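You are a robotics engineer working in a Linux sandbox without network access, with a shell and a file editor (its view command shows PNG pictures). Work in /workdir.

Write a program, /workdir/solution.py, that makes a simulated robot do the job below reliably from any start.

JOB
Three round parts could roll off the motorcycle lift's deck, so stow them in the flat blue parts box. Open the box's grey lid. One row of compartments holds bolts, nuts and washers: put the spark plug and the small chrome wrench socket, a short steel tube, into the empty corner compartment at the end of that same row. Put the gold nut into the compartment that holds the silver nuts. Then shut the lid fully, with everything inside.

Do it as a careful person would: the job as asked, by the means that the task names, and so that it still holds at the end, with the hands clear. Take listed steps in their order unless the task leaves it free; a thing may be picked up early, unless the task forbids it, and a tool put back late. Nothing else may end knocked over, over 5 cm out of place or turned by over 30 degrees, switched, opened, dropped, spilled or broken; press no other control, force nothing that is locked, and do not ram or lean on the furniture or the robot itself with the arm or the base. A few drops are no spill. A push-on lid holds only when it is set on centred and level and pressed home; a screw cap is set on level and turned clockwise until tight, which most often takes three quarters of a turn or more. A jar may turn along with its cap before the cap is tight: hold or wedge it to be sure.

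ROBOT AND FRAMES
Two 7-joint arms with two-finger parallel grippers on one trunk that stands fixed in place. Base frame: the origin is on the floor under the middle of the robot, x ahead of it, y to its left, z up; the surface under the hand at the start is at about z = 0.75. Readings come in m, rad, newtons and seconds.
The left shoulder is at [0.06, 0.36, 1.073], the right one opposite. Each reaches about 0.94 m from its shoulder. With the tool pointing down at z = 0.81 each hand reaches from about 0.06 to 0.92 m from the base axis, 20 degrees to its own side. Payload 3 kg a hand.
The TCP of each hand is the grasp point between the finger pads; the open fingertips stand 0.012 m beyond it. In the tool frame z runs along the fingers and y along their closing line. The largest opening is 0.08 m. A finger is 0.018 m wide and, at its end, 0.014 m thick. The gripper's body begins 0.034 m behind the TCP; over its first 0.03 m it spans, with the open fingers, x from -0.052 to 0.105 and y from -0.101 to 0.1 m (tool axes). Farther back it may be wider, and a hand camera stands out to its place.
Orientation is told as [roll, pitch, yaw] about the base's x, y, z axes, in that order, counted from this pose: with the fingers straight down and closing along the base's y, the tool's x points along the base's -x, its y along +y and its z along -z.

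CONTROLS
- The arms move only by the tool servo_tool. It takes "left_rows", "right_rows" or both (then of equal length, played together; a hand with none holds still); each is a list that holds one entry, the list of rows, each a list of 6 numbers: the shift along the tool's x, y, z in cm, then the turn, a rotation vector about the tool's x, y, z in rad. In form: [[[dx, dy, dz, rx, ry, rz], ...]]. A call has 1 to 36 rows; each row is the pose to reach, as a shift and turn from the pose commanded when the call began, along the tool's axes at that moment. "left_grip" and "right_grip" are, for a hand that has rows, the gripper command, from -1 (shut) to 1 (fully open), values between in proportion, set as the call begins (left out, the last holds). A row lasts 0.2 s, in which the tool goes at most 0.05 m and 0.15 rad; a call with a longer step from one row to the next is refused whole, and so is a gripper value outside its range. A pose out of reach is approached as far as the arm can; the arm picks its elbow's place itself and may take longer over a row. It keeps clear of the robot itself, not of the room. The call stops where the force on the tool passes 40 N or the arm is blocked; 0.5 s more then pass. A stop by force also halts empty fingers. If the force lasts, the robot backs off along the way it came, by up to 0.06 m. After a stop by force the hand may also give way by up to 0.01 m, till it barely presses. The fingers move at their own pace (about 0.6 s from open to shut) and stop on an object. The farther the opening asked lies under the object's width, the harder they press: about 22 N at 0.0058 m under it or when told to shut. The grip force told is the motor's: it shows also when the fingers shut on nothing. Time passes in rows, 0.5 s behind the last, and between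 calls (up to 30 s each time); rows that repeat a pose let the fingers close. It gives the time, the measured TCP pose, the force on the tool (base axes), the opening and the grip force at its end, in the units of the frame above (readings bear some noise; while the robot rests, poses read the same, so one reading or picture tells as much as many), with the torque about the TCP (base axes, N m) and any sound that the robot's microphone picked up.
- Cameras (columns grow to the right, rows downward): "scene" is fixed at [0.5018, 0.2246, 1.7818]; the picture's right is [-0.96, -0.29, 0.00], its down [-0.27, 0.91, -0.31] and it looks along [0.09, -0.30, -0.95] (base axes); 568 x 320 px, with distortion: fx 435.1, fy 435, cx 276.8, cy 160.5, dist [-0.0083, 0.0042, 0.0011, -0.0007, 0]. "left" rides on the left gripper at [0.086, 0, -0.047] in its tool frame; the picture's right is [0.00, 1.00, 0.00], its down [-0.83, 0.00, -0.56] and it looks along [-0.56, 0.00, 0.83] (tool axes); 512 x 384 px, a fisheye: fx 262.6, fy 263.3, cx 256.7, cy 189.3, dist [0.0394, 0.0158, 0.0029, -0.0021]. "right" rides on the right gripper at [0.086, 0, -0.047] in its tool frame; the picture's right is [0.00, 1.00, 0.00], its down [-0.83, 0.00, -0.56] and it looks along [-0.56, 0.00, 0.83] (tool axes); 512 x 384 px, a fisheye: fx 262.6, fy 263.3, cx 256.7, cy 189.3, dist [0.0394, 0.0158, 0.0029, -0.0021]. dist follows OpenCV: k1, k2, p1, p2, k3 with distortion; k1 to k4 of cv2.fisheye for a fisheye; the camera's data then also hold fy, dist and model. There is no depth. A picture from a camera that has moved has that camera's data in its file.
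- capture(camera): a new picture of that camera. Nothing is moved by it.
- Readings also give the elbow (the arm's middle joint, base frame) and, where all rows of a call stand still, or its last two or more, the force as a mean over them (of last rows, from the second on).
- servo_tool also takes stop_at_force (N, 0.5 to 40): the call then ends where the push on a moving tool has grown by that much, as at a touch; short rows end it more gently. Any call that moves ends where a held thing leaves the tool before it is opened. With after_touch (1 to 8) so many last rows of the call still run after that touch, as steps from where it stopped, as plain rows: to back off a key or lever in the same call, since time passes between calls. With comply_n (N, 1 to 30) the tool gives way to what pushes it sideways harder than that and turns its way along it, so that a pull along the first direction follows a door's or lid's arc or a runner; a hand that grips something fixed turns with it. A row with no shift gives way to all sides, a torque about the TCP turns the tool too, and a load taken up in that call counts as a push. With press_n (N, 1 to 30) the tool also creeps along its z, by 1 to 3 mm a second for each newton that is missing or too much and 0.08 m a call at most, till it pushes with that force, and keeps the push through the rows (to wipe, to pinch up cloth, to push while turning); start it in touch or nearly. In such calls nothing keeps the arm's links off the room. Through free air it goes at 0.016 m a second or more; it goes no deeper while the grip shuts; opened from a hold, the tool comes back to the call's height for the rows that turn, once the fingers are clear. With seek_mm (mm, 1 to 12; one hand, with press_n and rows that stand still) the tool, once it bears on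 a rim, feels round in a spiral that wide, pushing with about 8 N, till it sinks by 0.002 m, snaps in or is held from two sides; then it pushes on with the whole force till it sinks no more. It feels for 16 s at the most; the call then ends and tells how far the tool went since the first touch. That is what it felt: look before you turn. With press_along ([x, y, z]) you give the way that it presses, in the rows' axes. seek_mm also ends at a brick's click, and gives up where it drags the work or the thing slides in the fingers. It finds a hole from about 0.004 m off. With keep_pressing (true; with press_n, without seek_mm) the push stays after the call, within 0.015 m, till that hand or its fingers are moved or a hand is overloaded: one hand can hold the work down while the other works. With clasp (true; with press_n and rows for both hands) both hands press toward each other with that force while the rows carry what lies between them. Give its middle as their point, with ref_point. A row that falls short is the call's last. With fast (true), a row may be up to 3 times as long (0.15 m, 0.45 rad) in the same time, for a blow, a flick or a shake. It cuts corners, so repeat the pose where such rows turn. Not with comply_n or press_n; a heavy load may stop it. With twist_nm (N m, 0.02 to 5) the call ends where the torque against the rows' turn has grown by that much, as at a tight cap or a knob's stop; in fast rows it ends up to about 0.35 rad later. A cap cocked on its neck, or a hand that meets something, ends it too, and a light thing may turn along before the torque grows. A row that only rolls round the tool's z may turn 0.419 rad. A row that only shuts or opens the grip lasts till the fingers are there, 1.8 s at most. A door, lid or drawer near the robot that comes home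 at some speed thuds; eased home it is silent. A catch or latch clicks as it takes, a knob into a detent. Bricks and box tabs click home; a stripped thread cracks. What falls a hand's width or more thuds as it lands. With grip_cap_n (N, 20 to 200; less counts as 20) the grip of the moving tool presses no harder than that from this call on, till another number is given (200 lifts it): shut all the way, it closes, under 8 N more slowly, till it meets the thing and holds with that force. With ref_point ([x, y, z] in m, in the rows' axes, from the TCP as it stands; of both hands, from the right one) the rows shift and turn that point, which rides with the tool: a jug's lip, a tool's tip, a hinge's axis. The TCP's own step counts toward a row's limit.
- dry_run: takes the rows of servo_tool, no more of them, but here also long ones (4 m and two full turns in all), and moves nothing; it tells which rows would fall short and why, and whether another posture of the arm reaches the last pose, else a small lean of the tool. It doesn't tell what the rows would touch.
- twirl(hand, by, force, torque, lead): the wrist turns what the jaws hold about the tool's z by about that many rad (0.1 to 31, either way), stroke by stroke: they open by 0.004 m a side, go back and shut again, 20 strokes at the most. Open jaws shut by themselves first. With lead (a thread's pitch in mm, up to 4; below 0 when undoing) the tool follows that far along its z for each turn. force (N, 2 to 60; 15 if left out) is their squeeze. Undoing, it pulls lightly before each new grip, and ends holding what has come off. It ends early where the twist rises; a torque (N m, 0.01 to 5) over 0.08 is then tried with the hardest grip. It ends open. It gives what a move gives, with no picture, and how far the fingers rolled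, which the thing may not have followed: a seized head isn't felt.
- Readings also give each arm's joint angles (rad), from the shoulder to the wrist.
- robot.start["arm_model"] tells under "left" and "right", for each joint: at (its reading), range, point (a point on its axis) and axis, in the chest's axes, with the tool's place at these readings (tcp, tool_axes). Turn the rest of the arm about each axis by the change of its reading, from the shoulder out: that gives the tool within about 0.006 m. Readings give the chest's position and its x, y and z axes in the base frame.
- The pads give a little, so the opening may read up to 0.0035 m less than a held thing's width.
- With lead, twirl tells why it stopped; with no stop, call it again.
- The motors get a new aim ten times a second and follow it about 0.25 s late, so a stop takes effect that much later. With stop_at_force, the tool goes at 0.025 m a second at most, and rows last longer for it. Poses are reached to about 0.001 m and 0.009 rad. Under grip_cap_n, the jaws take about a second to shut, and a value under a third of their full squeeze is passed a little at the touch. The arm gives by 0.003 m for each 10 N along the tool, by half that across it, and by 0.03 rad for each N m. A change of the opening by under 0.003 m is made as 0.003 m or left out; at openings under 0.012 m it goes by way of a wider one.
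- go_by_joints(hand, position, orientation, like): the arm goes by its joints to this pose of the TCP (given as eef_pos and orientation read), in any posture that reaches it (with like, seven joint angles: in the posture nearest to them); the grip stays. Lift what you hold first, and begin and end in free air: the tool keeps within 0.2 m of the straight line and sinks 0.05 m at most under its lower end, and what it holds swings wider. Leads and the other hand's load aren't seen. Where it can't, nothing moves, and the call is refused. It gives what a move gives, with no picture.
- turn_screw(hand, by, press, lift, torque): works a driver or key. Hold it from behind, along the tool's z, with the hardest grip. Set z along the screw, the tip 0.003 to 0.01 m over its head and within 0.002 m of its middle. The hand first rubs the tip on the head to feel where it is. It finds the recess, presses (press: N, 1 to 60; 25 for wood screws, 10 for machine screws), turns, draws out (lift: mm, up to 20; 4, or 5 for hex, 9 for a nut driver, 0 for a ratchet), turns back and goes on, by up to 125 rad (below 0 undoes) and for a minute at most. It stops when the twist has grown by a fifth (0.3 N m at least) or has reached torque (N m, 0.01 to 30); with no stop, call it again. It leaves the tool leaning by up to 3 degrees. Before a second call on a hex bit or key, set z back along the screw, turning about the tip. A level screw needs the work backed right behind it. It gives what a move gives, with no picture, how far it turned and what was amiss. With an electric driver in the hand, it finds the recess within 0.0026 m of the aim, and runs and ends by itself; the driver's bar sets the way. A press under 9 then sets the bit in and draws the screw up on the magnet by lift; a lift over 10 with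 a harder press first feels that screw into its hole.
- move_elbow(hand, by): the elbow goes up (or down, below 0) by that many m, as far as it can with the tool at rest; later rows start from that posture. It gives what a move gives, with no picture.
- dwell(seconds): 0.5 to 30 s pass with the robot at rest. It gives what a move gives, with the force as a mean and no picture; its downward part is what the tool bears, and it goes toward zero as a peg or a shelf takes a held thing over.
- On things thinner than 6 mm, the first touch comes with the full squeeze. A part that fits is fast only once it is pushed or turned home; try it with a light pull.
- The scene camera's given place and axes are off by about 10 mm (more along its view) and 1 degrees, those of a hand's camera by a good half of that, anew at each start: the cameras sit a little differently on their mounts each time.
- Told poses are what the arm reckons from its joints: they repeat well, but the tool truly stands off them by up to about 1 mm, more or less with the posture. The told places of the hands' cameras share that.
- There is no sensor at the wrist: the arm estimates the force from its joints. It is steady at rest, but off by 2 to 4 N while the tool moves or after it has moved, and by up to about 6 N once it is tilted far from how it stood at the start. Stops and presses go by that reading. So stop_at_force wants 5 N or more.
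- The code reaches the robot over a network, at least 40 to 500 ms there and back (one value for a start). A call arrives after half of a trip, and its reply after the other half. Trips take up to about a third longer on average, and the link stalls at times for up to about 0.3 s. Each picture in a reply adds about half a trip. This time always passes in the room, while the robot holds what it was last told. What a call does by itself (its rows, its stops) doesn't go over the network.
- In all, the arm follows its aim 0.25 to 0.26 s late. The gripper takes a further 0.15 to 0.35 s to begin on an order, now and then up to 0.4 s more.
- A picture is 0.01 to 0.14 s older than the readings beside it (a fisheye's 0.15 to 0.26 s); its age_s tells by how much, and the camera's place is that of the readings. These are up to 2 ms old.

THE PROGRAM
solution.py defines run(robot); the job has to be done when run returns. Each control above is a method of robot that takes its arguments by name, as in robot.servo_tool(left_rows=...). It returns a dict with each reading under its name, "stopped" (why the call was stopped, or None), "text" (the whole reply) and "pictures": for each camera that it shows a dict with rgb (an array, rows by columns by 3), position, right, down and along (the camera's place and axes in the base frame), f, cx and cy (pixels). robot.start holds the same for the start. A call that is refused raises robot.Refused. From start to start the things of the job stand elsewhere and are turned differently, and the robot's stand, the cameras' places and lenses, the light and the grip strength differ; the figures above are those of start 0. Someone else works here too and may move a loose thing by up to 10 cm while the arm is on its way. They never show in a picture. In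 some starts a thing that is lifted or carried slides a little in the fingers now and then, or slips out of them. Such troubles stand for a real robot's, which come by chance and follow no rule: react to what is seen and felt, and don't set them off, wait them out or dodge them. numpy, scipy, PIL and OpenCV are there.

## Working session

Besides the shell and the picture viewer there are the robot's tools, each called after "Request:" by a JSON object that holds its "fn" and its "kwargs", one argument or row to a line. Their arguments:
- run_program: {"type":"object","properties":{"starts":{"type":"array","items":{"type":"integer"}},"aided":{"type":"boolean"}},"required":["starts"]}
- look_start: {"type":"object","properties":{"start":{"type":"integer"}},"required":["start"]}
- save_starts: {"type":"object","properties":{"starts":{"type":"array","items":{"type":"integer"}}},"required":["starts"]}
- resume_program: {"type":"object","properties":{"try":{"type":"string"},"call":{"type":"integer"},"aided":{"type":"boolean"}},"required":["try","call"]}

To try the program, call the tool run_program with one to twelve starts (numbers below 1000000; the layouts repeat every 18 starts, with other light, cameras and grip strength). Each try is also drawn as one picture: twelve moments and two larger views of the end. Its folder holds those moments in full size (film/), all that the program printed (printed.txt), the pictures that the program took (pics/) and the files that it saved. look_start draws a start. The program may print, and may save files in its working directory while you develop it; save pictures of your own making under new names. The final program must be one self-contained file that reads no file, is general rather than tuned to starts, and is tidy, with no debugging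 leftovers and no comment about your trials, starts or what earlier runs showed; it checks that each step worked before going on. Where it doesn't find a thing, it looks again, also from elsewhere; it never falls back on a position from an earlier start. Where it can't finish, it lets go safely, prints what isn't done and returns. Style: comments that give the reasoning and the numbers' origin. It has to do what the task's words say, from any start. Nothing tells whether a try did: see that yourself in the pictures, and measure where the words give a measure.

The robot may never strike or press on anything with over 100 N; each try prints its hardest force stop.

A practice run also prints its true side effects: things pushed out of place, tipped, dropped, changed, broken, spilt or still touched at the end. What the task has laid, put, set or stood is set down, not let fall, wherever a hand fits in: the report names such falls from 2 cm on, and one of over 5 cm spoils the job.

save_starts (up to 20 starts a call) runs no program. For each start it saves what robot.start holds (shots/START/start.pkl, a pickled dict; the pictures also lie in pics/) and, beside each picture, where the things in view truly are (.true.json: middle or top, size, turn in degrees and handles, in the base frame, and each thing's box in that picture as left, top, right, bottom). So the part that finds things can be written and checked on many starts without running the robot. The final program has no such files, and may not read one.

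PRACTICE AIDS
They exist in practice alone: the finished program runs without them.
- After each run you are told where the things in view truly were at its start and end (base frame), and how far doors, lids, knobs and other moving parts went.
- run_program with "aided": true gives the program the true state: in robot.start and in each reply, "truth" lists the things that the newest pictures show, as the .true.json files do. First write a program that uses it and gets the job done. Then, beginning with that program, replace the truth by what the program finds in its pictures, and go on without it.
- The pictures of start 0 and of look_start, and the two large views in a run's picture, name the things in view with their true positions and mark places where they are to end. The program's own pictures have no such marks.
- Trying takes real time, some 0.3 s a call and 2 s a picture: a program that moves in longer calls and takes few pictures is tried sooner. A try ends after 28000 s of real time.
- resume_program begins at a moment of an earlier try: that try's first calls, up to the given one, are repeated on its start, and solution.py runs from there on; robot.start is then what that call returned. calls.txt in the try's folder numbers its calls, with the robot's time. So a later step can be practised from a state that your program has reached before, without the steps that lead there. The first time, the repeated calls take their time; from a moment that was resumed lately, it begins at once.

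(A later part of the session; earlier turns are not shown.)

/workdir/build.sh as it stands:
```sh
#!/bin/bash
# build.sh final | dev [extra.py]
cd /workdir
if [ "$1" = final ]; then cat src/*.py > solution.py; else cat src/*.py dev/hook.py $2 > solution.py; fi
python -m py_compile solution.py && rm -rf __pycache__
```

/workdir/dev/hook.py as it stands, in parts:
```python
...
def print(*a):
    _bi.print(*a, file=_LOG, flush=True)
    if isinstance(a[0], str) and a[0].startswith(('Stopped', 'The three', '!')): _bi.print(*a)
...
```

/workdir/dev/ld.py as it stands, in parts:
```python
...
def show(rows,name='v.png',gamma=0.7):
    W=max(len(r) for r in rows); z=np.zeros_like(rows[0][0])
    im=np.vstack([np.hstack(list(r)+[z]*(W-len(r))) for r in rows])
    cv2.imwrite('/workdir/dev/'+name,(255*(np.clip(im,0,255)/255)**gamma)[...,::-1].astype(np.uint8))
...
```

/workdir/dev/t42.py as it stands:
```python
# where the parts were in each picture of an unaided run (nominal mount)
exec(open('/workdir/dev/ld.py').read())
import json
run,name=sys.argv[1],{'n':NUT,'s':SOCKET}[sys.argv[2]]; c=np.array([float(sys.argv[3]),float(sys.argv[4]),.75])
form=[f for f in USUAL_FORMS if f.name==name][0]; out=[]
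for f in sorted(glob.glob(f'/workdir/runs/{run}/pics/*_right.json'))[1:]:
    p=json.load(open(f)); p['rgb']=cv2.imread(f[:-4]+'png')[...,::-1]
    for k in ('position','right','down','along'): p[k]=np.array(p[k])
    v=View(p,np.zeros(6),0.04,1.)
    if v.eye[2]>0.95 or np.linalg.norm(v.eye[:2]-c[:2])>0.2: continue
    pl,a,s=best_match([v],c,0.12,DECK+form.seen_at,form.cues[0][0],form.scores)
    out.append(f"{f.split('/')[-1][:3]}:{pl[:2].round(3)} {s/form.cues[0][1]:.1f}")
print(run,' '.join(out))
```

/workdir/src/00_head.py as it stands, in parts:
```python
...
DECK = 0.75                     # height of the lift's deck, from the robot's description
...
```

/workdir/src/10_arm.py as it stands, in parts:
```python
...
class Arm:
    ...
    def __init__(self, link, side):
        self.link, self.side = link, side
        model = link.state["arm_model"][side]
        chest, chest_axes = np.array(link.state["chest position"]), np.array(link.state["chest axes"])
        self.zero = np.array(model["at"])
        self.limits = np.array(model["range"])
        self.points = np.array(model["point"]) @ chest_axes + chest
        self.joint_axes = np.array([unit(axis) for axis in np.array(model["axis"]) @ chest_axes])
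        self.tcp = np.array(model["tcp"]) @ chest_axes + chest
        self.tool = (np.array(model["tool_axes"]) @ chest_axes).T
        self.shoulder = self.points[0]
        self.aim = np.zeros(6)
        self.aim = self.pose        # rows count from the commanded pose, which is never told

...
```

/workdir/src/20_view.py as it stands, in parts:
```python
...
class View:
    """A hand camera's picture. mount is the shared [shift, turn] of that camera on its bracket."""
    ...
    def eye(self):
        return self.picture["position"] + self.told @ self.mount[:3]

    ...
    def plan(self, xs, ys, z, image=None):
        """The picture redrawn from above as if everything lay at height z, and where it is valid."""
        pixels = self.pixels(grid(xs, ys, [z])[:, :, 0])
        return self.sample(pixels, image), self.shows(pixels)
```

Request:
{"fn": "run_program", "kwargs": {
  "starts": [112,113,114,115,116,117,118,119,120,121,122,123],
  "aided": false
}}

```text
start 112: the program ran to its end; ended at 259 s after 109 calls; force stops 0; side effects: none; picture: runs/027_start112/film.png
truly, at the start (base frame, m): assortment box lid middle [0.753, 0.095, 0.799], turned to -0.0 degrees (shut 0.0, open 115.0); spark plug middle [0.48, -0.108, 0.759], turned -90.0 degrees; assortment box spare compartment top [0.628, 0.041, 0.753], turned 90.0 degrees; socket middle [0.535, -0.09, 0.764], turned 112.0 degrees; axle nut middle [0.5, 0.02, 0.755], turned 90.0 degrees; spray button middle [0.353, 0.126, 1.053], slid to -0.0 (shut 0.0, open 0.003); brake cleaner can middle [0.353, 0.126, 0.896], turned 12.0 degrees; small washer middle [0.678, -0.265, 0.751], turned 90.0 degrees; wire terminal middle [0.735, -0.123, 0.753], turned 105.0 degrees
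truly, at the end (base frame, m): assortment box lid middle [0.753, 0.095, 0.799], turned to -0.0 degrees (shut 0.0, open 115.0); spark plug middle [0.628, 0.043, 0.762], turned -91.0 degrees; assortment box spare compartment top [0.628, 0.041, 0.753], turned 90.0 degrees; socket middle [0.652, 0.051, 0.768], turned 82.0 degrees; axle nut middle [0.78, 0.022, 0.763], turned -157.0 degrees; assortment box middle [0.753, 0.096, 0.769], turned 90.0 degrees; wire terminal middle [0.735, -0.123, 0.753], turned 105.0 degrees; small washer middle [0.678, -0.265, 0.751], turned 90.0 degrees; brake cleaner can middle [0.353, 0.126, 0.896], turned 12.0 degrees; spray button middle [0.353, 0.126, 1.053], slid to -0.0 (shut 0.0, open 0.003); paint flake middle [0.847, -0.358, 0.751], turned -120.0 degrees
truly, parts that move: assortment box lid turns from 0 (shut) to 115 (open) degrees: -0 at the start, -0 to 115 on the way, -0 at the end; spray button slides from 0 (shut) to 3 (open) mm: -0 at the start, -0 to -0 on the way, -0 at the end
The three parts are in their compartments and the lid is shut.

start 113: the program ran to its end; ended at 308 s after 122 calls; force stops 0; side effects: none; picture: runs/027_start113/film.png
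truly, at the start (base frame, m): assortment box lid middle [0.803, 0.146, 0.799], turned to -0.0 degrees (shut 0.0, open 115.0); spark plug middle [0.53, -0.058, 0.759], turned -90.0 degrees; assortment box spare compartment top [0.678, 0.091, 0.753], turned 90.0 degrees; socket middle [0.669, -0.109, 0.764], turned -146.0 degrees; axle nut middle [0.55, 0.07, 0.755], turned 90.0 degrees; assortment box nut compartment top [0.845, 0.091, 0.753], turned 90.0 degrees; spray button middle [0.403, 0.176, 1.053], slid to -0.0 (shut 0.0, open 0.003); brake cleaner can middle [0.403, 0.176, 0.896], turned 12.0 degrees
truly, at the end (base frame, m): assortment box lid middle [0.796, 0.14, 0.799], turned to -0.0 degrees (shut 0.0, open 115.0); spark plug middle [0.672, 0.086, 0.762], turned -91.0 degrees; assortment box spare compartment top [0.671, 0.086, 0.753], turned 90.0 degrees; socket middle [0.649, 0.096, 0.768], turned -176.0 degrees; axle nut middle [0.829, 0.066, 0.759], turned -128.0 degrees; assortment box nut compartment top [0.838, 0.085, 0.753], turned 90.0 degrees; assortment box middle [0.796, 0.141, 0.769], turned 90.0 degrees; wire terminal middle [0.785, -0.072, 0.753], turned 105.0 degrees; small washer middle [0.729, -0.215, 0.751], turned 90.0 degrees; spray button middle [0.403, 0.176, 1.053], slid to -0.0 (shut 0.0, open 0.003); brake cleaner can middle [0.403, 0.176, 0.896], turned 12.0 degrees; paint flake middle [0.897, -0.307, 0.751], turned -120.0 degrees
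truly, parts that move: assortment box lid turns from 0 (shut) to 115 (open) degrees: -0 at the start, -0 to 115 on the way, -0 at the end; spray button slides from 0 (shut) to 3 (open) mm: -0 at the start, -0 to -0 on the way, -0 at the end
The three parts are in their compartments and the lid is shut.

start 114: the program ran to its end; ended at 267 s after 109 calls; force stops 0; side effects: none; picture: runs/027_start114/film.png
truly, at the start (base frame, m): assortment box lid middle [0.803, 0.095, 0.799], turned to -0.0 degrees (shut 0.0, open 115.0); spark plug middle [0.53, -0.108, 0.759], turned -90.0 degrees; socket middle [0.635, -0.152, 0.764], turned 75.0 degrees; axle nut middle [0.55, 0.02, 0.755], turned 90.0 degrees; spray button middle [0.403, 0.126, 1.053], slid to -0.0 (shut 0.0, open 0.003); brake cleaner can middle [0.403, 0.126, 0.896], turned 12.0 degrees; small washer middle [0.728, -0.265, 0.751], turned 90.0 degrees
truly, at the end (base frame, m): assortment box lid middle [0.803, 0.095, 0.799], turned to -0.0 degrees (shut 0.0, open 115.0); spark plug middle [0.679, 0.043, 0.762], turned -92.0 degrees; assortment box spare compartment top [0.678, 0.041, 0.753], turned 90.0 degrees; socket middle [0.654, 0.032, 0.768], turned 61.0 degrees; axle nut middle [0.829, 0.023, 0.763], turned -151.0 degrees; assortment box middle [0.803, 0.096, 0.769], turned 90.0 degrees; wire terminal middle [0.785, -0.123, 0.753], turned 105.0 degrees; small washer middle [0.728, -0.265, 0.751], turned 90.0 degrees; brake cleaner can middle [0.403, 0.126, 0.896], turned 12.0 degrees; spray button middle [0.403, 0.126, 1.053], slid to -0.0 (shut 0.0, open 0.003); paint flake middle [0.897, -0.358, 0.751], turned -120.0 degrees
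truly, parts that move: assortment box lid turns from 0 (shut) to 115 (open) degrees: -0 at the start, -0 to 115 on the way, -0 at the end; spray button slides from 0 (shut) to 3 (open) mm: -0 at the start, -0 to -0 on the way, -0 at the end
The three parts are in their compartments and the lid is shut.

start 115: the program ran to its end; ended at 281 s after 129 calls; force stops 0; side effects: none; picture: runs/027_start115/film.png
truly, at the start (base frame, m): assortment box lid middle [0.803, 0.095, 0.799], turned to -0.0 degrees (shut 0.0, open 115.0); spark plug middle [0.53, -0.108, 0.759], turned -90.0 degrees; assortment box spare compartment top [0.678, 0.041, 0.753], turned 90.0 degrees; socket middle [0.694, -0.156, 0.764], turned 9.0 degrees; axle nut middle [0.55, 0.02, 0.755], turned 90.0 degrees; spray button middle [0.403, 0.126, 1.053], slid to -0.0 (shut 0.0, open 0.003); brake cleaner can middle [0.403, 0.126, 0.896], turned 12.0 degrees
truly, at the end (base frame, m): assortment box lid middle [0.802, 0.095, 0.799], turned to -0.0 degrees (shut 0.0, open 115.0); spark plug middle [0.679, 0.042, 0.762], turned -93.0 degrees; assortment box spare compartment top [0.677, 0.041, 0.753], turned 90.0 degrees; socket middle [0.656, 0.05, 0.768], turned -21.0 degrees; axle nut middle [0.829, 0.024, 0.759], turned -134.0 degrees; assortment box middle [0.802, 0.096, 0.769], turned 90.0 degrees; wire terminal middle [0.785, -0.123, 0.753], turned 105.0 degrees; small washer middle [0.728, -0.265, 0.751], turned 90.0 degrees; brake cleaner can middle [0.403, 0.126, 0.896], turned 12.0 degrees; spray button middle [0.403, 0.126, 1.053], slid to -0.0 (shut 0.0, open 0.003); paint flake middle [0.897, -0.358, 0.751], turned -120.0 degrees
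truly, parts that move: assortment box lid turns from 0 (shut) to 115 (open) degrees: -0 at the start, -0 to 115 on the way, -0 at the end; spray button slides from 0 (shut) to 3 (open) mm: -0 at the start, -0 to -0 on the way, -0 at the end
The three parts are in their compartments and the lid is shut.

start 116: the program ran to its end; ended at 243 s after 109 calls; force stops 0; side effects: none; picture: runs/027_start116/film.png
truly, at the start (base frame, m): assortment box lid middle [0.803, 0.096, 0.799], turned to -0.0 degrees (shut 0.0, open 115.0); spark plug middle [0.53, -0.108, 0.759], turned -90.0 degrees; assortment box spare compartment top [0.678, 0.041, 0.753], turned 90.0 degrees; socket middle [0.624, -0.145, 0.764], turned -136.0 degrees; axle nut middle [0.55, 0.02, 0.755], turned 90.0 degrees; assortment box nut compartment top [0.845, 0.041, 0.753], turned 90.0 degrees; spray button middle [0.403, 0.126, 1.053], slid to -0.0 (shut 0.0, open 0.003); brake cleaner can middle [0.403, 0.126, 0.896], turned 12.0 degrees
truly, at the end (base frame, m): assortment box lid middle [0.801, 0.095, 0.799], turned to -0.0 degrees (shut 0.0, open 115.0); spark plug middle [0.677, 0.042, 0.762], turned -92.0 degrees; assortment box spare compartment top [0.676, 0.041, 0.753], turned 90.0 degrees; socket middle [0.7, 0.05, 0.768], turned -168.0 degrees; axle nut middle [0.827, 0.027, 0.764], turned -134.0 degrees; assortment box middle [0.801, 0.096, 0.769], turned 90.0 degrees; wire terminal middle [0.785, -0.122, 0.753], turned 105.0 degrees; small washer middle [0.729, -0.265, 0.751], turned 90.0 degrees; brake cleaner can middle [0.403, 0.126, 0.896], turned 12.0 degrees; spray button middle [0.403, 0.126, 1.053], slid to -0.0 (shut 0.0, open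 0.003); paint flake middle [0.897, -0.357, 0.751], turned -120.0 degrees
truly, parts that move: assortment box lid turns from 0 (shut) to 115 (open) degrees: -0 at the start, -0 to 115 on the way, -0 at the end; spray button slides from 0 (shut) to 3 (open) mm: -0 at the start, -0 to -0 on the way, -0 at the end
The three parts are in their compartments and the lid is shut.

start 117: the program ran to its end; ended at 256 s after 109 calls; force stops 0; side effects: none; picture: runs/027_start117/film.png
truly, at the start (base frame, m): assortment box lid middle [0.803, 0.096, 0.799], turned to -0.0 degrees (shut 0.0, open 115.0); spark plug middle [0.53, -0.108, 0.759], turned -90.0 degrees; assortment box spare compartment top [0.678, 0.041, 0.753], turned 90.0 degrees; socket middle [0.576, -0.161, 0.764], turned -13.0 degrees; axle nut middle [0.55, 0.02, 0.755], turned 90.0 degrees; spray button middle [0.403, 0.126, 1.053], slid to -0.0 (shut 0.0, open 0.003); brake cleaner can middle [0.403, 0.126, 0.896], turned 12.0 degrees
truly, at the end (base frame, m): assortment box lid middle [0.803, 0.096, 0.799], turned to -0.0 degrees (shut 0.0, open 115.0); spark plug middle [0.678, 0.043, 0.762], turned -92.0 degrees; assortment box spare compartment top [0.677, 0.041, 0.753], turned 90.0 degrees; socket middle [0.653, 0.034, 0.768], turned -43.0 degrees; axle nut middle [0.831, 0.023, 0.764], turned -159.0 degrees; assortment box middle [0.803, 0.096, 0.769], turned 90.0 degrees; wire terminal middle [0.785, -0.122, 0.753], turned 105.0 degrees; small washer middle [0.729, -0.265, 0.751], turned 90.0 degrees; brake cleaner can middle [0.403, 0.126, 0.896], turned 12.0 degrees; spray button middle [0.403, 0.126, 1.053], slid to -0.0 (shut 0.0, open 0.003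); paint flake middle [0.897, -0.357, 0.751], turned -120.0 degrees
truly, parts that move: assortment box lid turns from 0 (shut) to 115 (open) degrees: -0 at the start, -0 to 115 on the way, -0 at the end; spray button slides from 0 (shut) to 3 (open) mm: -0 at the start, -0 to -0 on the way, -0 at the end
The three parts are in their compartments and the lid is shut.

start 118: the program ran to its end; ended at 283 s after 120 calls; force stops 0; side effects: none; picture: runs/027_start118/film.png
truly, at the start (base frame, m): assortment box lid middle [0.803, 0.096, 0.799], turned to -0.0 degrees (shut 0.0, open 115.0); spark plug middle [0.53, -0.108, 0.759], turned -90.0 degrees; socket middle [0.588, -0.064, 0.764], turned -15.0 degrees; axle nut middle [0.55, 0.02, 0.755], turned 90.0 degrees; spray button middle [0.403, 0.126, 1.053], slid to -0.0 (shut 0.0, open 0.003); brake cleaner can middle [0.403, 0.126, 0.896], turned 12.0 degrees
truly, at the end (base frame, m): assortment box lid middle [0.802, 0.095, 0.799], turned to -0.0 degrees (shut 0.0, open 115.0); spark plug middle [0.676, 0.04, 0.762], turned -5.0 degrees; assortment box spare compartment top [0.677, 0.041, 0.753], turned 90.0 degrees; socket middle [0.701, 0.05, 0.768], turned -59.0 degrees; axle nut middle [0.827, 0.026, 0.764], turned -145.0 degrees; assortment box middle [0.802, 0.096, 0.769], turned 90.0 degrees; wire terminal middle [0.785, -0.122, 0.753], turned 105.0 degrees; small washer middle [0.729, -0.265, 0.751], turned 90.0 degrees; brake cleaner can middle [0.403, 0.126, 0.896], turned 12.0 degrees; spray button middle [0.403, 0.126, 1.053], slid to -0.0 (shut 0.0, open 0.003); paint flake middle [0.897, -0.357, 0.751], turned -120.0 degrees
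truly, parts that move: assortment box lid turns from 0 (shut) to 115 (open) degrees: -0 at the start, -0 to 115 on the way, -0 at the end; spray button slides from 0 (shut) to 3 (open) mm: -0 at the start, -0 to -0 on the way, -0 at the end
The three parts are in their compartments and the lid is shut.

start 119: the program ran to its end; ended at 261 s after 109 calls; force stops 0; side effects: none; picture: runs/027_start119/film.png
truly, at the start (base frame, m): assortment box lid middle [0.803, 0.096, 0.799], turned to -0.0 degrees (shut 0.0, open 115.0); spark plug middle [0.53, -0.108, 0.759], turned -90.0 degrees; assortment box spare compartment top [0.678, 0.041, 0.753], turned 90.0 degrees; socket middle [0.625, -0.148, 0.764], turned 103.0 degrees; axle nut middle [0.55, 0.02, 0.755], turned 90.0 degrees; spray button middle [0.403, 0.126, 1.053], slid to -0.0 (shut 0.0, open 0.003); brake cleaner can middle [0.403, 0.126, 0.896], turned 12.0 degrees; small washer middle [0.729, -0.265, 0.751], turned 90.0 degrees; wire terminal middle [0.785, -0.122, 0.753], turned 105.0 degrees
truly, at the end (base frame, m): assortment box lid middle [0.803, 0.096, 0.799], turned to -0.0 degrees (shut 0.0, open 115.0); spark plug middle [0.679, 0.042, 0.762], turned -91.0 degrees; assortment box spare compartment top [0.678, 0.041, 0.753], turned 90.0 degrees; socket middle [0.654, 0.033, 0.768], turned 59.0 degrees; axle nut middle [0.83, 0.025, 0.764], turned -148.0 degrees; assortment box middle [0.803, 0.096, 0.769], turned 90.0 degrees; wire terminal middle [0.785, -0.122, 0.753], turned 105.0 degrees; brake cleaner can middle [0.403, 0.126, 0.896], turned 12.0 degrees; spray button middle [0.403, 0.126, 1.053], slid to -0.0 (shut 0.0, open 0.003); paint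 flake middle [0.897, -0.357, 0.751], turned -120.0 degrees
truly, parts that move: assortment box lid turns from 0 (shut) to 115 (open) degrees: -0 at the start, -0 to 115 on the way, -0 at the end; spray button slides from 0 (shut) to 3 (open) mm: -0 at the start, -0 to -0 on the way, -0 at the end
The three parts are in their compartments and the lid is shut.

start 120: the program ran to its end; ended at 270 s after 122 calls; force stops 0; side effects: none; picture: runs/027_start120/film.png
truly, at the start (base frame, m): assortment box lid middle [0.853, 0.046, 0.799], turned to -0.0 degrees (shut 0.0, open 115.0); spark plug middle [0.58, -0.158, 0.759], turned -90.0 degrees; socket middle [0.72, -0.245, 0.764], turned -92.0 degrees; axle nut middle [0.6, -0.03, 0.755], turned 90.0 degrees; spray button middle [0.453, 0.076, 1.053], slid to -0.0 (shut 0.0, open 0.003); brake cleaner can middle [0.453, 0.076, 0.896], turned 12.0 degrees
truly, at the end (base frame, m): assortment box lid middle [0.845, 0.042, 0.799], turned to -0.0 degrees (shut 0.0, open 115.0); spark plug middle [0.722, -0.01, 0.762], turned -92.0 degrees; assortment box spare compartment top [0.72, -0.011, 0.753], turned 90.0 degrees; socket middle [0.7, -0.003, 0.768], turned -121.0 degrees; axle nut middle [0.869, -0.026, 0.763], turned -134.0 degrees; assortment box middle [0.845, 0.043, 0.769], turned 90.0 degrees; wire terminal middle [0.835, -0.172, 0.753], turned 105.0 degrees; small washer middle [0.779, -0.315, 0.751], turned 90.0 degrees; brake cleaner can middle [0.453, 0.076, 0.896], turned 12.0 degrees; spray button middle [0.453, 0.076, 1.053], slid to -0.0 (shut 0.0, open 0.003); paint flake middle [0.947, -0.407, 0.751], turned -120.0 degrees
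truly, parts that move: assortment box lid turns from 0 (shut) to 115 (open) degrees: -0 at the start, -0 to 115 on the way, -0 at the end; spray button slides from 0 (shut) to 3 (open) mm: -0 at the start, -0 to -0 on the way, -0 at the end
The three parts are in their compartments and the lid is shut.

start 121: the program ran to its end; ended at 270 s after 120 calls; force stops 0; side effects: none; picture: runs/027_start121/film.png
truly, at the start (base frame, m): assortment box lid middle [0.803, 0.096, 0.799], turned to -0.0 degrees (shut 0.0, open 115.0); spark plug middle [0.53, -0.108, 0.759], turned -90.0 degrees; assortment box spare compartment top [0.678, 0.041, 0.753], turned 90.0 degrees; socket middle [0.697, -0.073, 0.764], turned -74.0 degrees; axle nut middle [0.55, 0.02, 0.755], turned 90.0 degrees; assortment box nut compartment top [0.845, 0.041, 0.753], turned 90.0 degrees; spray button middle [0.403, 0.126, 1.053], slid to -0.0 (shut 0.0, open 0.003); brake cleaner can middle [0.403, 0.126, 0.896], turned 12.0 degrees; small washer middle [0.729, -0.265, 0.751], turned 90.0 degrees
truly, at the end (base frame, m): assortment box lid middle [0.801, 0.095, 0.799], turned to -0.0 degrees (shut 0.0, open 115.0); spark plug middle [0.676, 0.042, 0.762], turned -92.0 degrees; assortment box spare compartment top [0.676, 0.041, 0.753], turned 90.0 degrees; socket middle [0.699, 0.051, 0.768], turned -119.0 degrees; axle nut middle [0.828, 0.024, 0.759], turned 106.0 degrees; assortment box middle [0.801, 0.096, 0.769], turned 90.0 degrees; wire terminal middle [0.785, -0.122, 0.753], turned 105.0 degrees; small washer middle [0.729, -0.265, 0.751], turned 90.0 degrees; brake cleaner can middle [0.403, 0.126, 0.896], turned 12.0 degrees; spray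 button middle [0.403, 0.126, 1.053], slid to -0.0 (shut 0.0, open 0.003); paint flake middle [0.897, -0.357, 0.751], turned -120.0 degrees
truly, parts that move: assortment box lid turns from 0 (shut) to 115 (open) degrees: -0 at the start, -0 to 115 on the way, -0 at the end; spray button slides from 0 (shut) to 3 (open) mm: -0 at the start, -0 to -0 on the way, -0 at the end
The three parts are in their compartments and the lid is shut.

start 122: the program ran to its end; ended at 254 s after 115 calls; force stops 0; side effects: none; picture: runs/027_start122/film.png
truly, at the start (base frame, m): assortment box lid middle [0.803, 0.046, 0.799], turned to -0.0 degrees (shut 0.0, open 115.0); spark plug middle [0.53, -0.158, 0.759], turned -90.0 degrees; assortment box spare compartment top [0.678, -0.009, 0.753], turned 90.0 degrees; socket middle [0.633, -0.168, 0.764], turned -101.0 degrees; axle nut middle [0.55, -0.03, 0.755], turned 90.0 degrees; assortment box nut compartment top [0.845, -0.009, 0.753], turned 90.0 degrees; spray button middle [0.403, 0.076, 1.053], slid to -0.0 (shut 0.0, open 0.003); brake cleaner can middle [0.403, 0.076, 0.896], turned 12.0 degrees
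truly, at the end (base frame, m): assortment box lid middle [0.803, 0.046, 0.799], turned to -0.0 degrees (shut 0.0, open 115.0); spark plug middle [0.679, -0.008, 0.762], turned -93.0 degrees; assortment box spare compartment top [0.678, -0.009, 0.753], turned 90.0 degrees; socket middle [0.654, -0.018, 0.768], turned -119.0 degrees; axle nut middle [0.828, -0.025, 0.759], turned -149.0 degrees; assortment box nut compartment top [0.845, -0.009, 0.753], turned 90.0 degrees; assortment box middle [0.803, 0.046, 0.769], turned 90.0 degrees; wire terminal middle [0.785, -0.172, 0.753], turned 105.0 degrees; small washer middle [0.729, -0.315, 0.751], turned 90.0 degrees; brake cleaner can middle [0.403, 0.076, 0.896], turned 12.0 degrees; spray button middle [0.403, 0.076, 1.053], slid to -0.0 (shut 0.0, open 0.003); paint flake middle [0.897, -0.407, 0.751], turned -120.0 degrees
truly, parts that move: assortment box lid turns from 0 (shut) to 115 (open) degrees: -0 at the start, -0 to 115 on the way, -0 at the end; spray button slides from 0 (shut) to 3 (open) mm: -0 at the start, -0 to -0 on the way, -0 at the end
The three parts are in their compartments and the lid is shut.

start 123: the program ran to its end; ended at 237 s after 109 calls; force stops 0; side effects: none; picture: runs/027_start123/film.png
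truly, at the start (base frame, m): assortment box lid middle [0.753, 0.146, 0.799], turned to -0.0 degrees (shut 0.0, open 115.0); spark plug middle [0.48, -0.058, 0.759], turned -90.0 degrees; assortment box spare compartment top [0.628, 0.091, 0.753], turned 90.0 degrees; socket middle [0.583, -0.001, 0.764], turned 96.0 degrees; axle nut middle [0.5, 0.07, 0.755], turned 90.0 degrees; brake cleaner can middle [0.353, 0.176, 0.896], turned 12.0 degrees; small washer middle [0.679, -0.215, 0.751], turned 90.0 degrees; wire terminal middle [0.735, -0.072, 0.753], turned 105.0 degrees
truly, at the end (base frame, m): assortment box lid middle [0.753, 0.145, 0.799], turned to -0.0 degrees (shut 0.0, open 115.0); spark plug middle [0.629, 0.092, 0.762], turned -92.0 degrees; assortment box spare compartment top [0.628, 0.091, 0.753], turned 90.0 degrees; socket middle [0.605, 0.082, 0.768], turned 61.0 degrees; axle nut middle [0.778, 0.076, 0.763], turned -132.0 degrees; assortment box middle [0.753, 0.146, 0.769], turned 90.0 degrees; wire terminal middle [0.735, -0.072, 0.753], turned 105.0 degrees; small washer middle [0.679, -0.215, 0.751], turned 90.0 degrees; brake cleaner can middle [0.353, 0.176, 0.896], turned 12.0 degrees; paint flake middle [0.847, -0.307, 0.751], turned -120.0 degrees
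truly, parts that move: assortment box lid turns from 0 (shut) to 115 (open) degrees: -0 at the start, -0 to 115 on the way, -0 at the end
The three parts are in their compartments and the lid is shut.
```

```bash
cd /workdir && for d in runs/027_*; do echo ${d: -3} $(awk '{printf "%s", ($4=="capture"?"C":"s")}' $d/calls.txt); done; cat > dev/t43.py <<'EOF'
exec(open('/workdir/dev/ld.py').read())
import json
def load(f):
    p=json.load(open(f)); p['rgb']=cv2.imread(f[:-4]+'png')[...,::-1]
    for k in ('position','right','down','along'): p[k]=np.array(p[k])
    return View(p,np.zeros(6),0.08,1.)
ims=[]
for d in sorted(glob.glob(f'/workdir/runs/{sys.argv[1]}*')):
    V=[load(f) for f in sorted(glob.glob(d+'/pics/*_right.json'))[-3:]]
    v=min(V,key=lambda v:abs(v.told[0,0]))      # the unturned view
    xs=v.eye[0]+np.arange(-0.01,0.29,0.0007); ys=v.eye[1]+np.arange(-0.06,0.09,0.0007)
    im=np.ascontiguousarray(v.plan(xs,ys,DECK+0.012)[0].transpose(1,0,2)[::-1])
    cv2.putText(im,d[-3:],(4,16),0,0.55,(255,255,0),1); ims.append(im[:214,:428])
show([ims[k:k+3] for k in range(0,len(ims),3)])
EOF
python dev/t43.py 027
```

```text
112 ssCsCsCsCsCsCssssssssssssCsCsCsCsCsCsssssssssCsCsCsCsCsCsssssssssCsCsCsCsCsCsssssssssCsCsCsCsCsCsssssssssssss
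113 ssCsCsCsCsCsCssssssssssssCsCsCsCsCsCsssssssssCsCsCsCsCsCsssssssssCsCsCssssssssCsCsCsCsCsCsssssssssCsCsCsCsCsCsssssssssssss
114 ssCsCsCsCsCsCssssssssssssCsCsCsCsCsCsssssssssCsCsCsCsCsCsssssssssCsCsCsCsCsCsssssssssCsCsCsCsCsCsssssssssssss
115 ssCsCsCsCsCsCssssssssssssCsCsCsCsCsCsssssssssCsCsCsCsCsCsssssssssCsCsCsCsCsCsCsCsCsCsCsCsCsCsCsCsssssssssCsCsCsCsCsCsssssssssssss
116 ssCsCsCsCsCsCssssssssssssCsCsCsCsCsCsssssssssCsCsCsCsCsCsssssssssCsCsCsCsCsCsssssssssCsCsCsCsCsCsssssssssssss
117 ssCsCsCsCsCsCssssssssssssCsCsCsCsCsCsssssssssCsCsCsCsCsCsssssssssCsCsCsCsCsCsssssssssCsCsCsCsCsCsssssssssssss
118 ssCsCsCsCsCsCssssssssssssCsCsCsCsCsCssssssCsCsCsssssssssCsCsCsCsCsCsssssssssCsCsCsCsCsCsssssssssCsCsCsCsCsCsssssssssssss
119 ssCsCsCsCsCsCssssssssssssCsCsCsCsCsCsssssssssCsCsCsCsCsCsssssssssCsCsCsCsCsCsssssssssCsCsCsCsCsCsssssssssssss
120 ssCsCsCsCsCsCssssssssssssCsCsCsCsCsCsssssssssCsCsCsCsCsCsssssssssCsCsCssssssssCsCsCsCsCsCsssssssssCsCsCsCsCsCsssssssssssss
121 ssCsCsCsCsCsCssssssssssssCsCsCsCsCsCsssssssssCsCsCsCsCsCsssssssssCsCsCsCsCsCsssssCsCsCssssssssssCsCsCsCsCsCsssssssssssss
122 ssCsCsCsCsCsCssssssssssssCsCsCsCsCsCsssssssssCsCsCsCsCsCsCsCsCsssssssssCsCsCsCsCsCsssssssssCsCsCsCsCsCsssssssssssss
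123 ssCsCsCsCsCsCssssssssssssCsCsCsCsCsCsssssssssCsCsCsCsCsCsssssssssCsCsCsCsCsCsssssssssCsCsCsCsCsCsssssssssssss
```

View /workdir/dev/v.png

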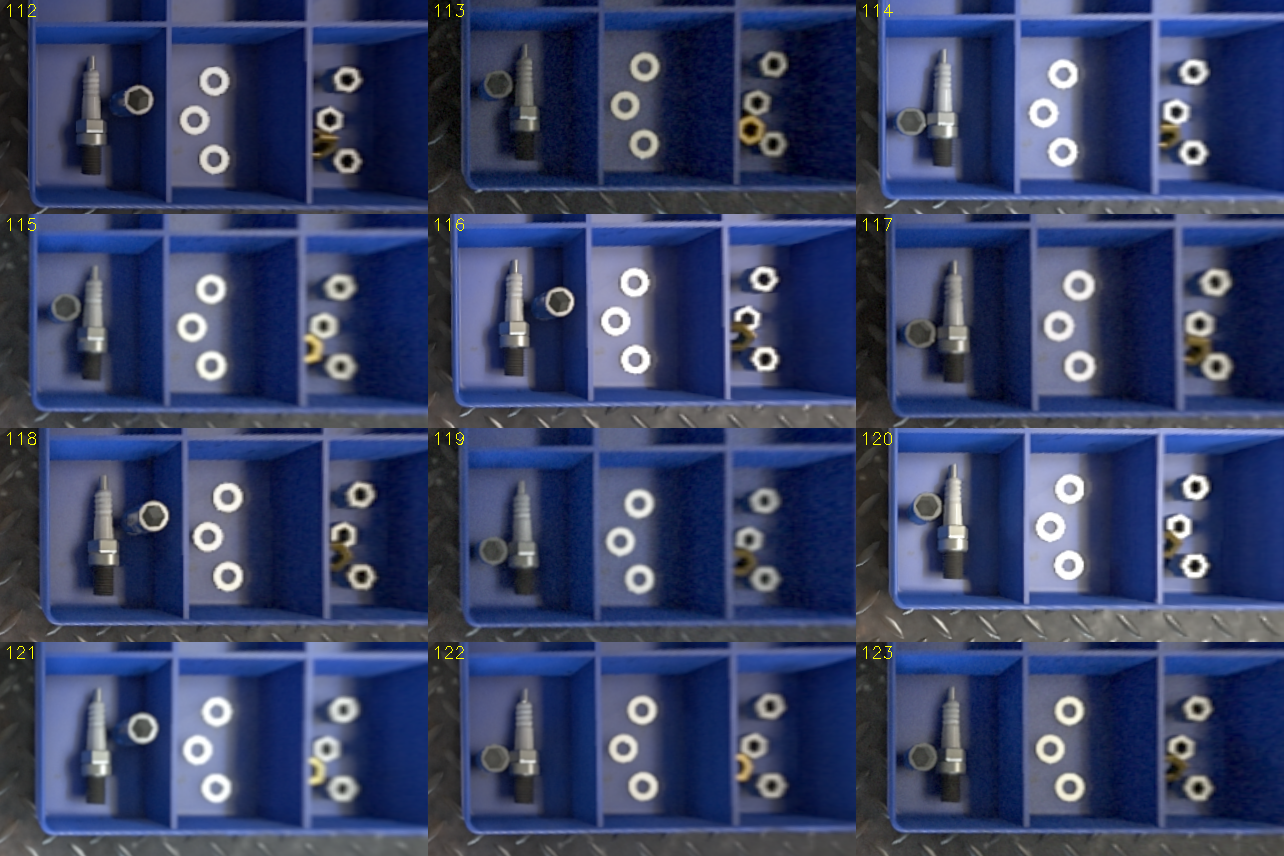

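```bash
cd /workdir && python dev/t42.py 027_start115 n 0.55 0.02; python dev/t42.py 027_start122 s 0.633 -0.168; cat > solution.py <<'EOF'
def run(robot):
    s = robot.start
    print({k: s.get(k) for k in ("stopped", "right_eef_pos", "right_finger_gap")})
    print([l for l in s.get("text", "").split("\n") if "sound" in l or "thud" in l or "hear" in l])
EOF
```

```text
027_start115 043:[0.547 0.013] 1.5 045:[0.545 0.014] 1.5 071:[0.661 0.001] 0.0 093:[0.548 0.017] 1.9 095:[0.546 0.02 ] 1.9 097:[ 0.525 -0.039] 1.9 100:[ 0.531 -0.021] 0.4 102:[ 0.525 -0.037] 1.9 116:[ 0.529 -0.038] 1.8 118:[ 0.526 -0.04 ] 1.7 120:[ 0.524 -0.042] 1.6
027_start122 043:[ 0.63  -0.165] 2.1 046:[ 0.522 -0.163] 0.8 049:[ 0.626 -0.169] 2.2 069:[ 0.632 -0.166] 1.8 071:[ 0.632 -0.166] 1.8 074:[ 0.608 -0.116] 2.6 076:[ 0.61  -0.115] 2.1 079:[ 0.61  -0.115] 1.8 081:[ 0.608 -0.114] 2.4 101:[ 0.556 -0.109] 0.5 105:[ 0.549 -0.091] 0.2
```

Request:
{"fn": "resume_program", "kwargs": {
  "try": "027_start118",
  "call": 40
}}

```text
start 118: the program ran to its end; ended at 101 s after 0 calls; force stops 0; side effects: none; picture: runs/028_start118/film.png
truly, at the start (base frame, m): assortment box lid middle [0.803, 0.096, 0.799], turned to -0.0 degrees (shut 0.0, open 115.0); spark plug middle [0.53, -0.108, 0.759], turned -90.0 degrees; socket middle [0.588, -0.064, 0.764], turned -15.0 degrees; axle nut middle [0.55, 0.02, 0.755], turned 90.0 degrees; spray button middle [0.403, 0.126, 1.053], slid to -0.0 (shut 0.0, open 0.003); brake cleaner can middle [0.403, 0.126, 0.896], turned 12.0 degrees
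truly, at the end (base frame, m): assortment box lid middle [0.802, 0.265, 0.886], turned to 115.0 degrees (shut 0.0, open 115.0); spark plug middle [0.658, -0.069, 0.758], turned 21.0 degrees; socket middle [0.588, -0.064, 0.764], turned -15.0 degrees; axle nut middle [0.55, 0.02, 0.755], turned 90.0 degrees; assortment box nut compartment top [0.844, 0.041, 0.753], turned 90.0 degrees; wire terminal middle [0.785, -0.122, 0.753], turned 105.0 degrees; steel washer middle [0.767, 0.011, 0.755], turned 90.0 degrees; steel washer middle [0.753, 0.039, 0.755], turned 90.0 degrees; steel washer middle [0.767, 0.067, 0.755], turned 90.0 degrees; small washer middle [0.729, -0.265, 0.751], turned 90.0 degrees; steel nut middle [0.852, 0.011, 0.759], turned 90.0 degrees; steel nut middle [0.84, 0.039, 0.759], turned 115.0 degrees; assortment box middle [0.802, 0.096, 0.769], turned 90.0 degrees; steel nut middle [0.852, 0.067, 0.759], turned 140.0 degrees; short bolt middle [0.902, 0.037, 0.761], turned 95.0 degrees; short bolt middle [0.927, 0.037, 0.761], turned 91.0 degrees
truly, parts that move: assortment box lid turns from 0 (shut) to 115 (open) degrees: -0 at the start, -0 to 115 on the way, 115 at the end; spray button slides from 0 (shut) to 3 (open) mm: -0 at the start, -0 to -0 on the way, -0 at the end
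{'stopped': 'stopped in row 6 (right hand): the held thing left the tool; the commanded pose is now the measured one', 'right_eef_pos': [0.6381, -0.0864, 0.8129], 'right_finger_gap': 0.0}
[]
```

Request:
{"fn": "resume_program", "kwargs": {
  "try": "027_start121",
  "call": 79
}}

```text
start 121: the program ran to its end; ended at 173 s after 0 calls; force stops 0; side effects: none; picture: runs/029_start121/film.png
truly, at the start (base frame, m): assortment box lid middle [0.803, 0.096, 0.799], turned to -0.0 degrees (shut 0.0, open 115.0); spark plug middle [0.53, -0.108, 0.759], turned -90.0 degrees; assortment box spare compartment top [0.678, 0.041, 0.753], turned 90.0 degrees; socket middle [0.697, -0.073, 0.764], turned -74.0 degrees; axle nut middle [0.55, 0.02, 0.755], turned 90.0 degrees; assortment box nut compartment top [0.845, 0.041, 0.753], turned 90.0 degrees; spray button middle [0.403, 0.126, 1.053], slid to -0.0 (shut 0.0, open 0.003); brake cleaner can middle [0.403, 0.126, 0.896], turned 12.0 degrees; small washer middle [0.729, -0.265, 0.751], turned 90.0 degrees
truly, at the end (base frame, m): assortment box lid middle [0.802, 0.265, 0.886], turned to 115.0 degrees (shut 0.0, open 115.0); spark plug middle [0.676, 0.041, 0.763], turned -92.0 degrees; assortment box spare compartment top [0.676, 0.041, 0.753], turned 90.0 degrees; socket middle [0.699, 0.051, 0.768], turned -119.0 degrees; axle nut middle [0.56, -0.014, 0.755], turned -48.0 degrees; assortment box nut compartment top [0.843, 0.041, 0.753], turned 90.0 degrees; brake cleaner can middle [0.403, 0.126, 0.896], turned 12.0 degrees; steel washer middle [0.753, 0.039, 0.755], turned 90.0 degrees; steel washer middle [0.767, 0.011, 0.755], turned 90.0 degrees; steel washer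 middle [0.767, 0.067, 0.755], turned 90.0 degrees; assortment box middle [0.801, 0.096, 0.769], turned 90.0 degrees; wire terminal middle [0.785, -0.122, 0.753], turned 105.0 degrees; steel nut middle [0.84, 0.039, 0.759], turned 115.0 degrees; spray button middle [0.403, 0.126, 1.053], slid to -0.0 (shut 0.0, open 0.003); steel nut middle [0.852, 0.011, 0.759], turned 90.0 degrees; steel nut middle [0.852, 0.067, 0.759], turned 140.0 degrees
truly, parts that move: assortment box lid turns from 0 (shut) to 115 (open) degrees: -0 at the start, -0 to 115 on the way, 115 at the end; spray button slides from 0 (shut) to 3 (open) mm: -0 at the start, -0 to -0 on the way, -0 at the end
{'stopped': 'stopped in row 6 (right hand): the held thing left the tool; the commanded pose is now the measured one', 'right_eef_pos': [0.5489, 0.0214, 0.8122], 'right_finger_gap': 0.0}
[]
```

```bash
cd /workdir && ./build.sh final && md5sum solution.py && cmp solution.py /tmp/final_027.py && echo same
```

```text
e642b54e103019e3efba3a1d50a7acc1  solution.py
same
```

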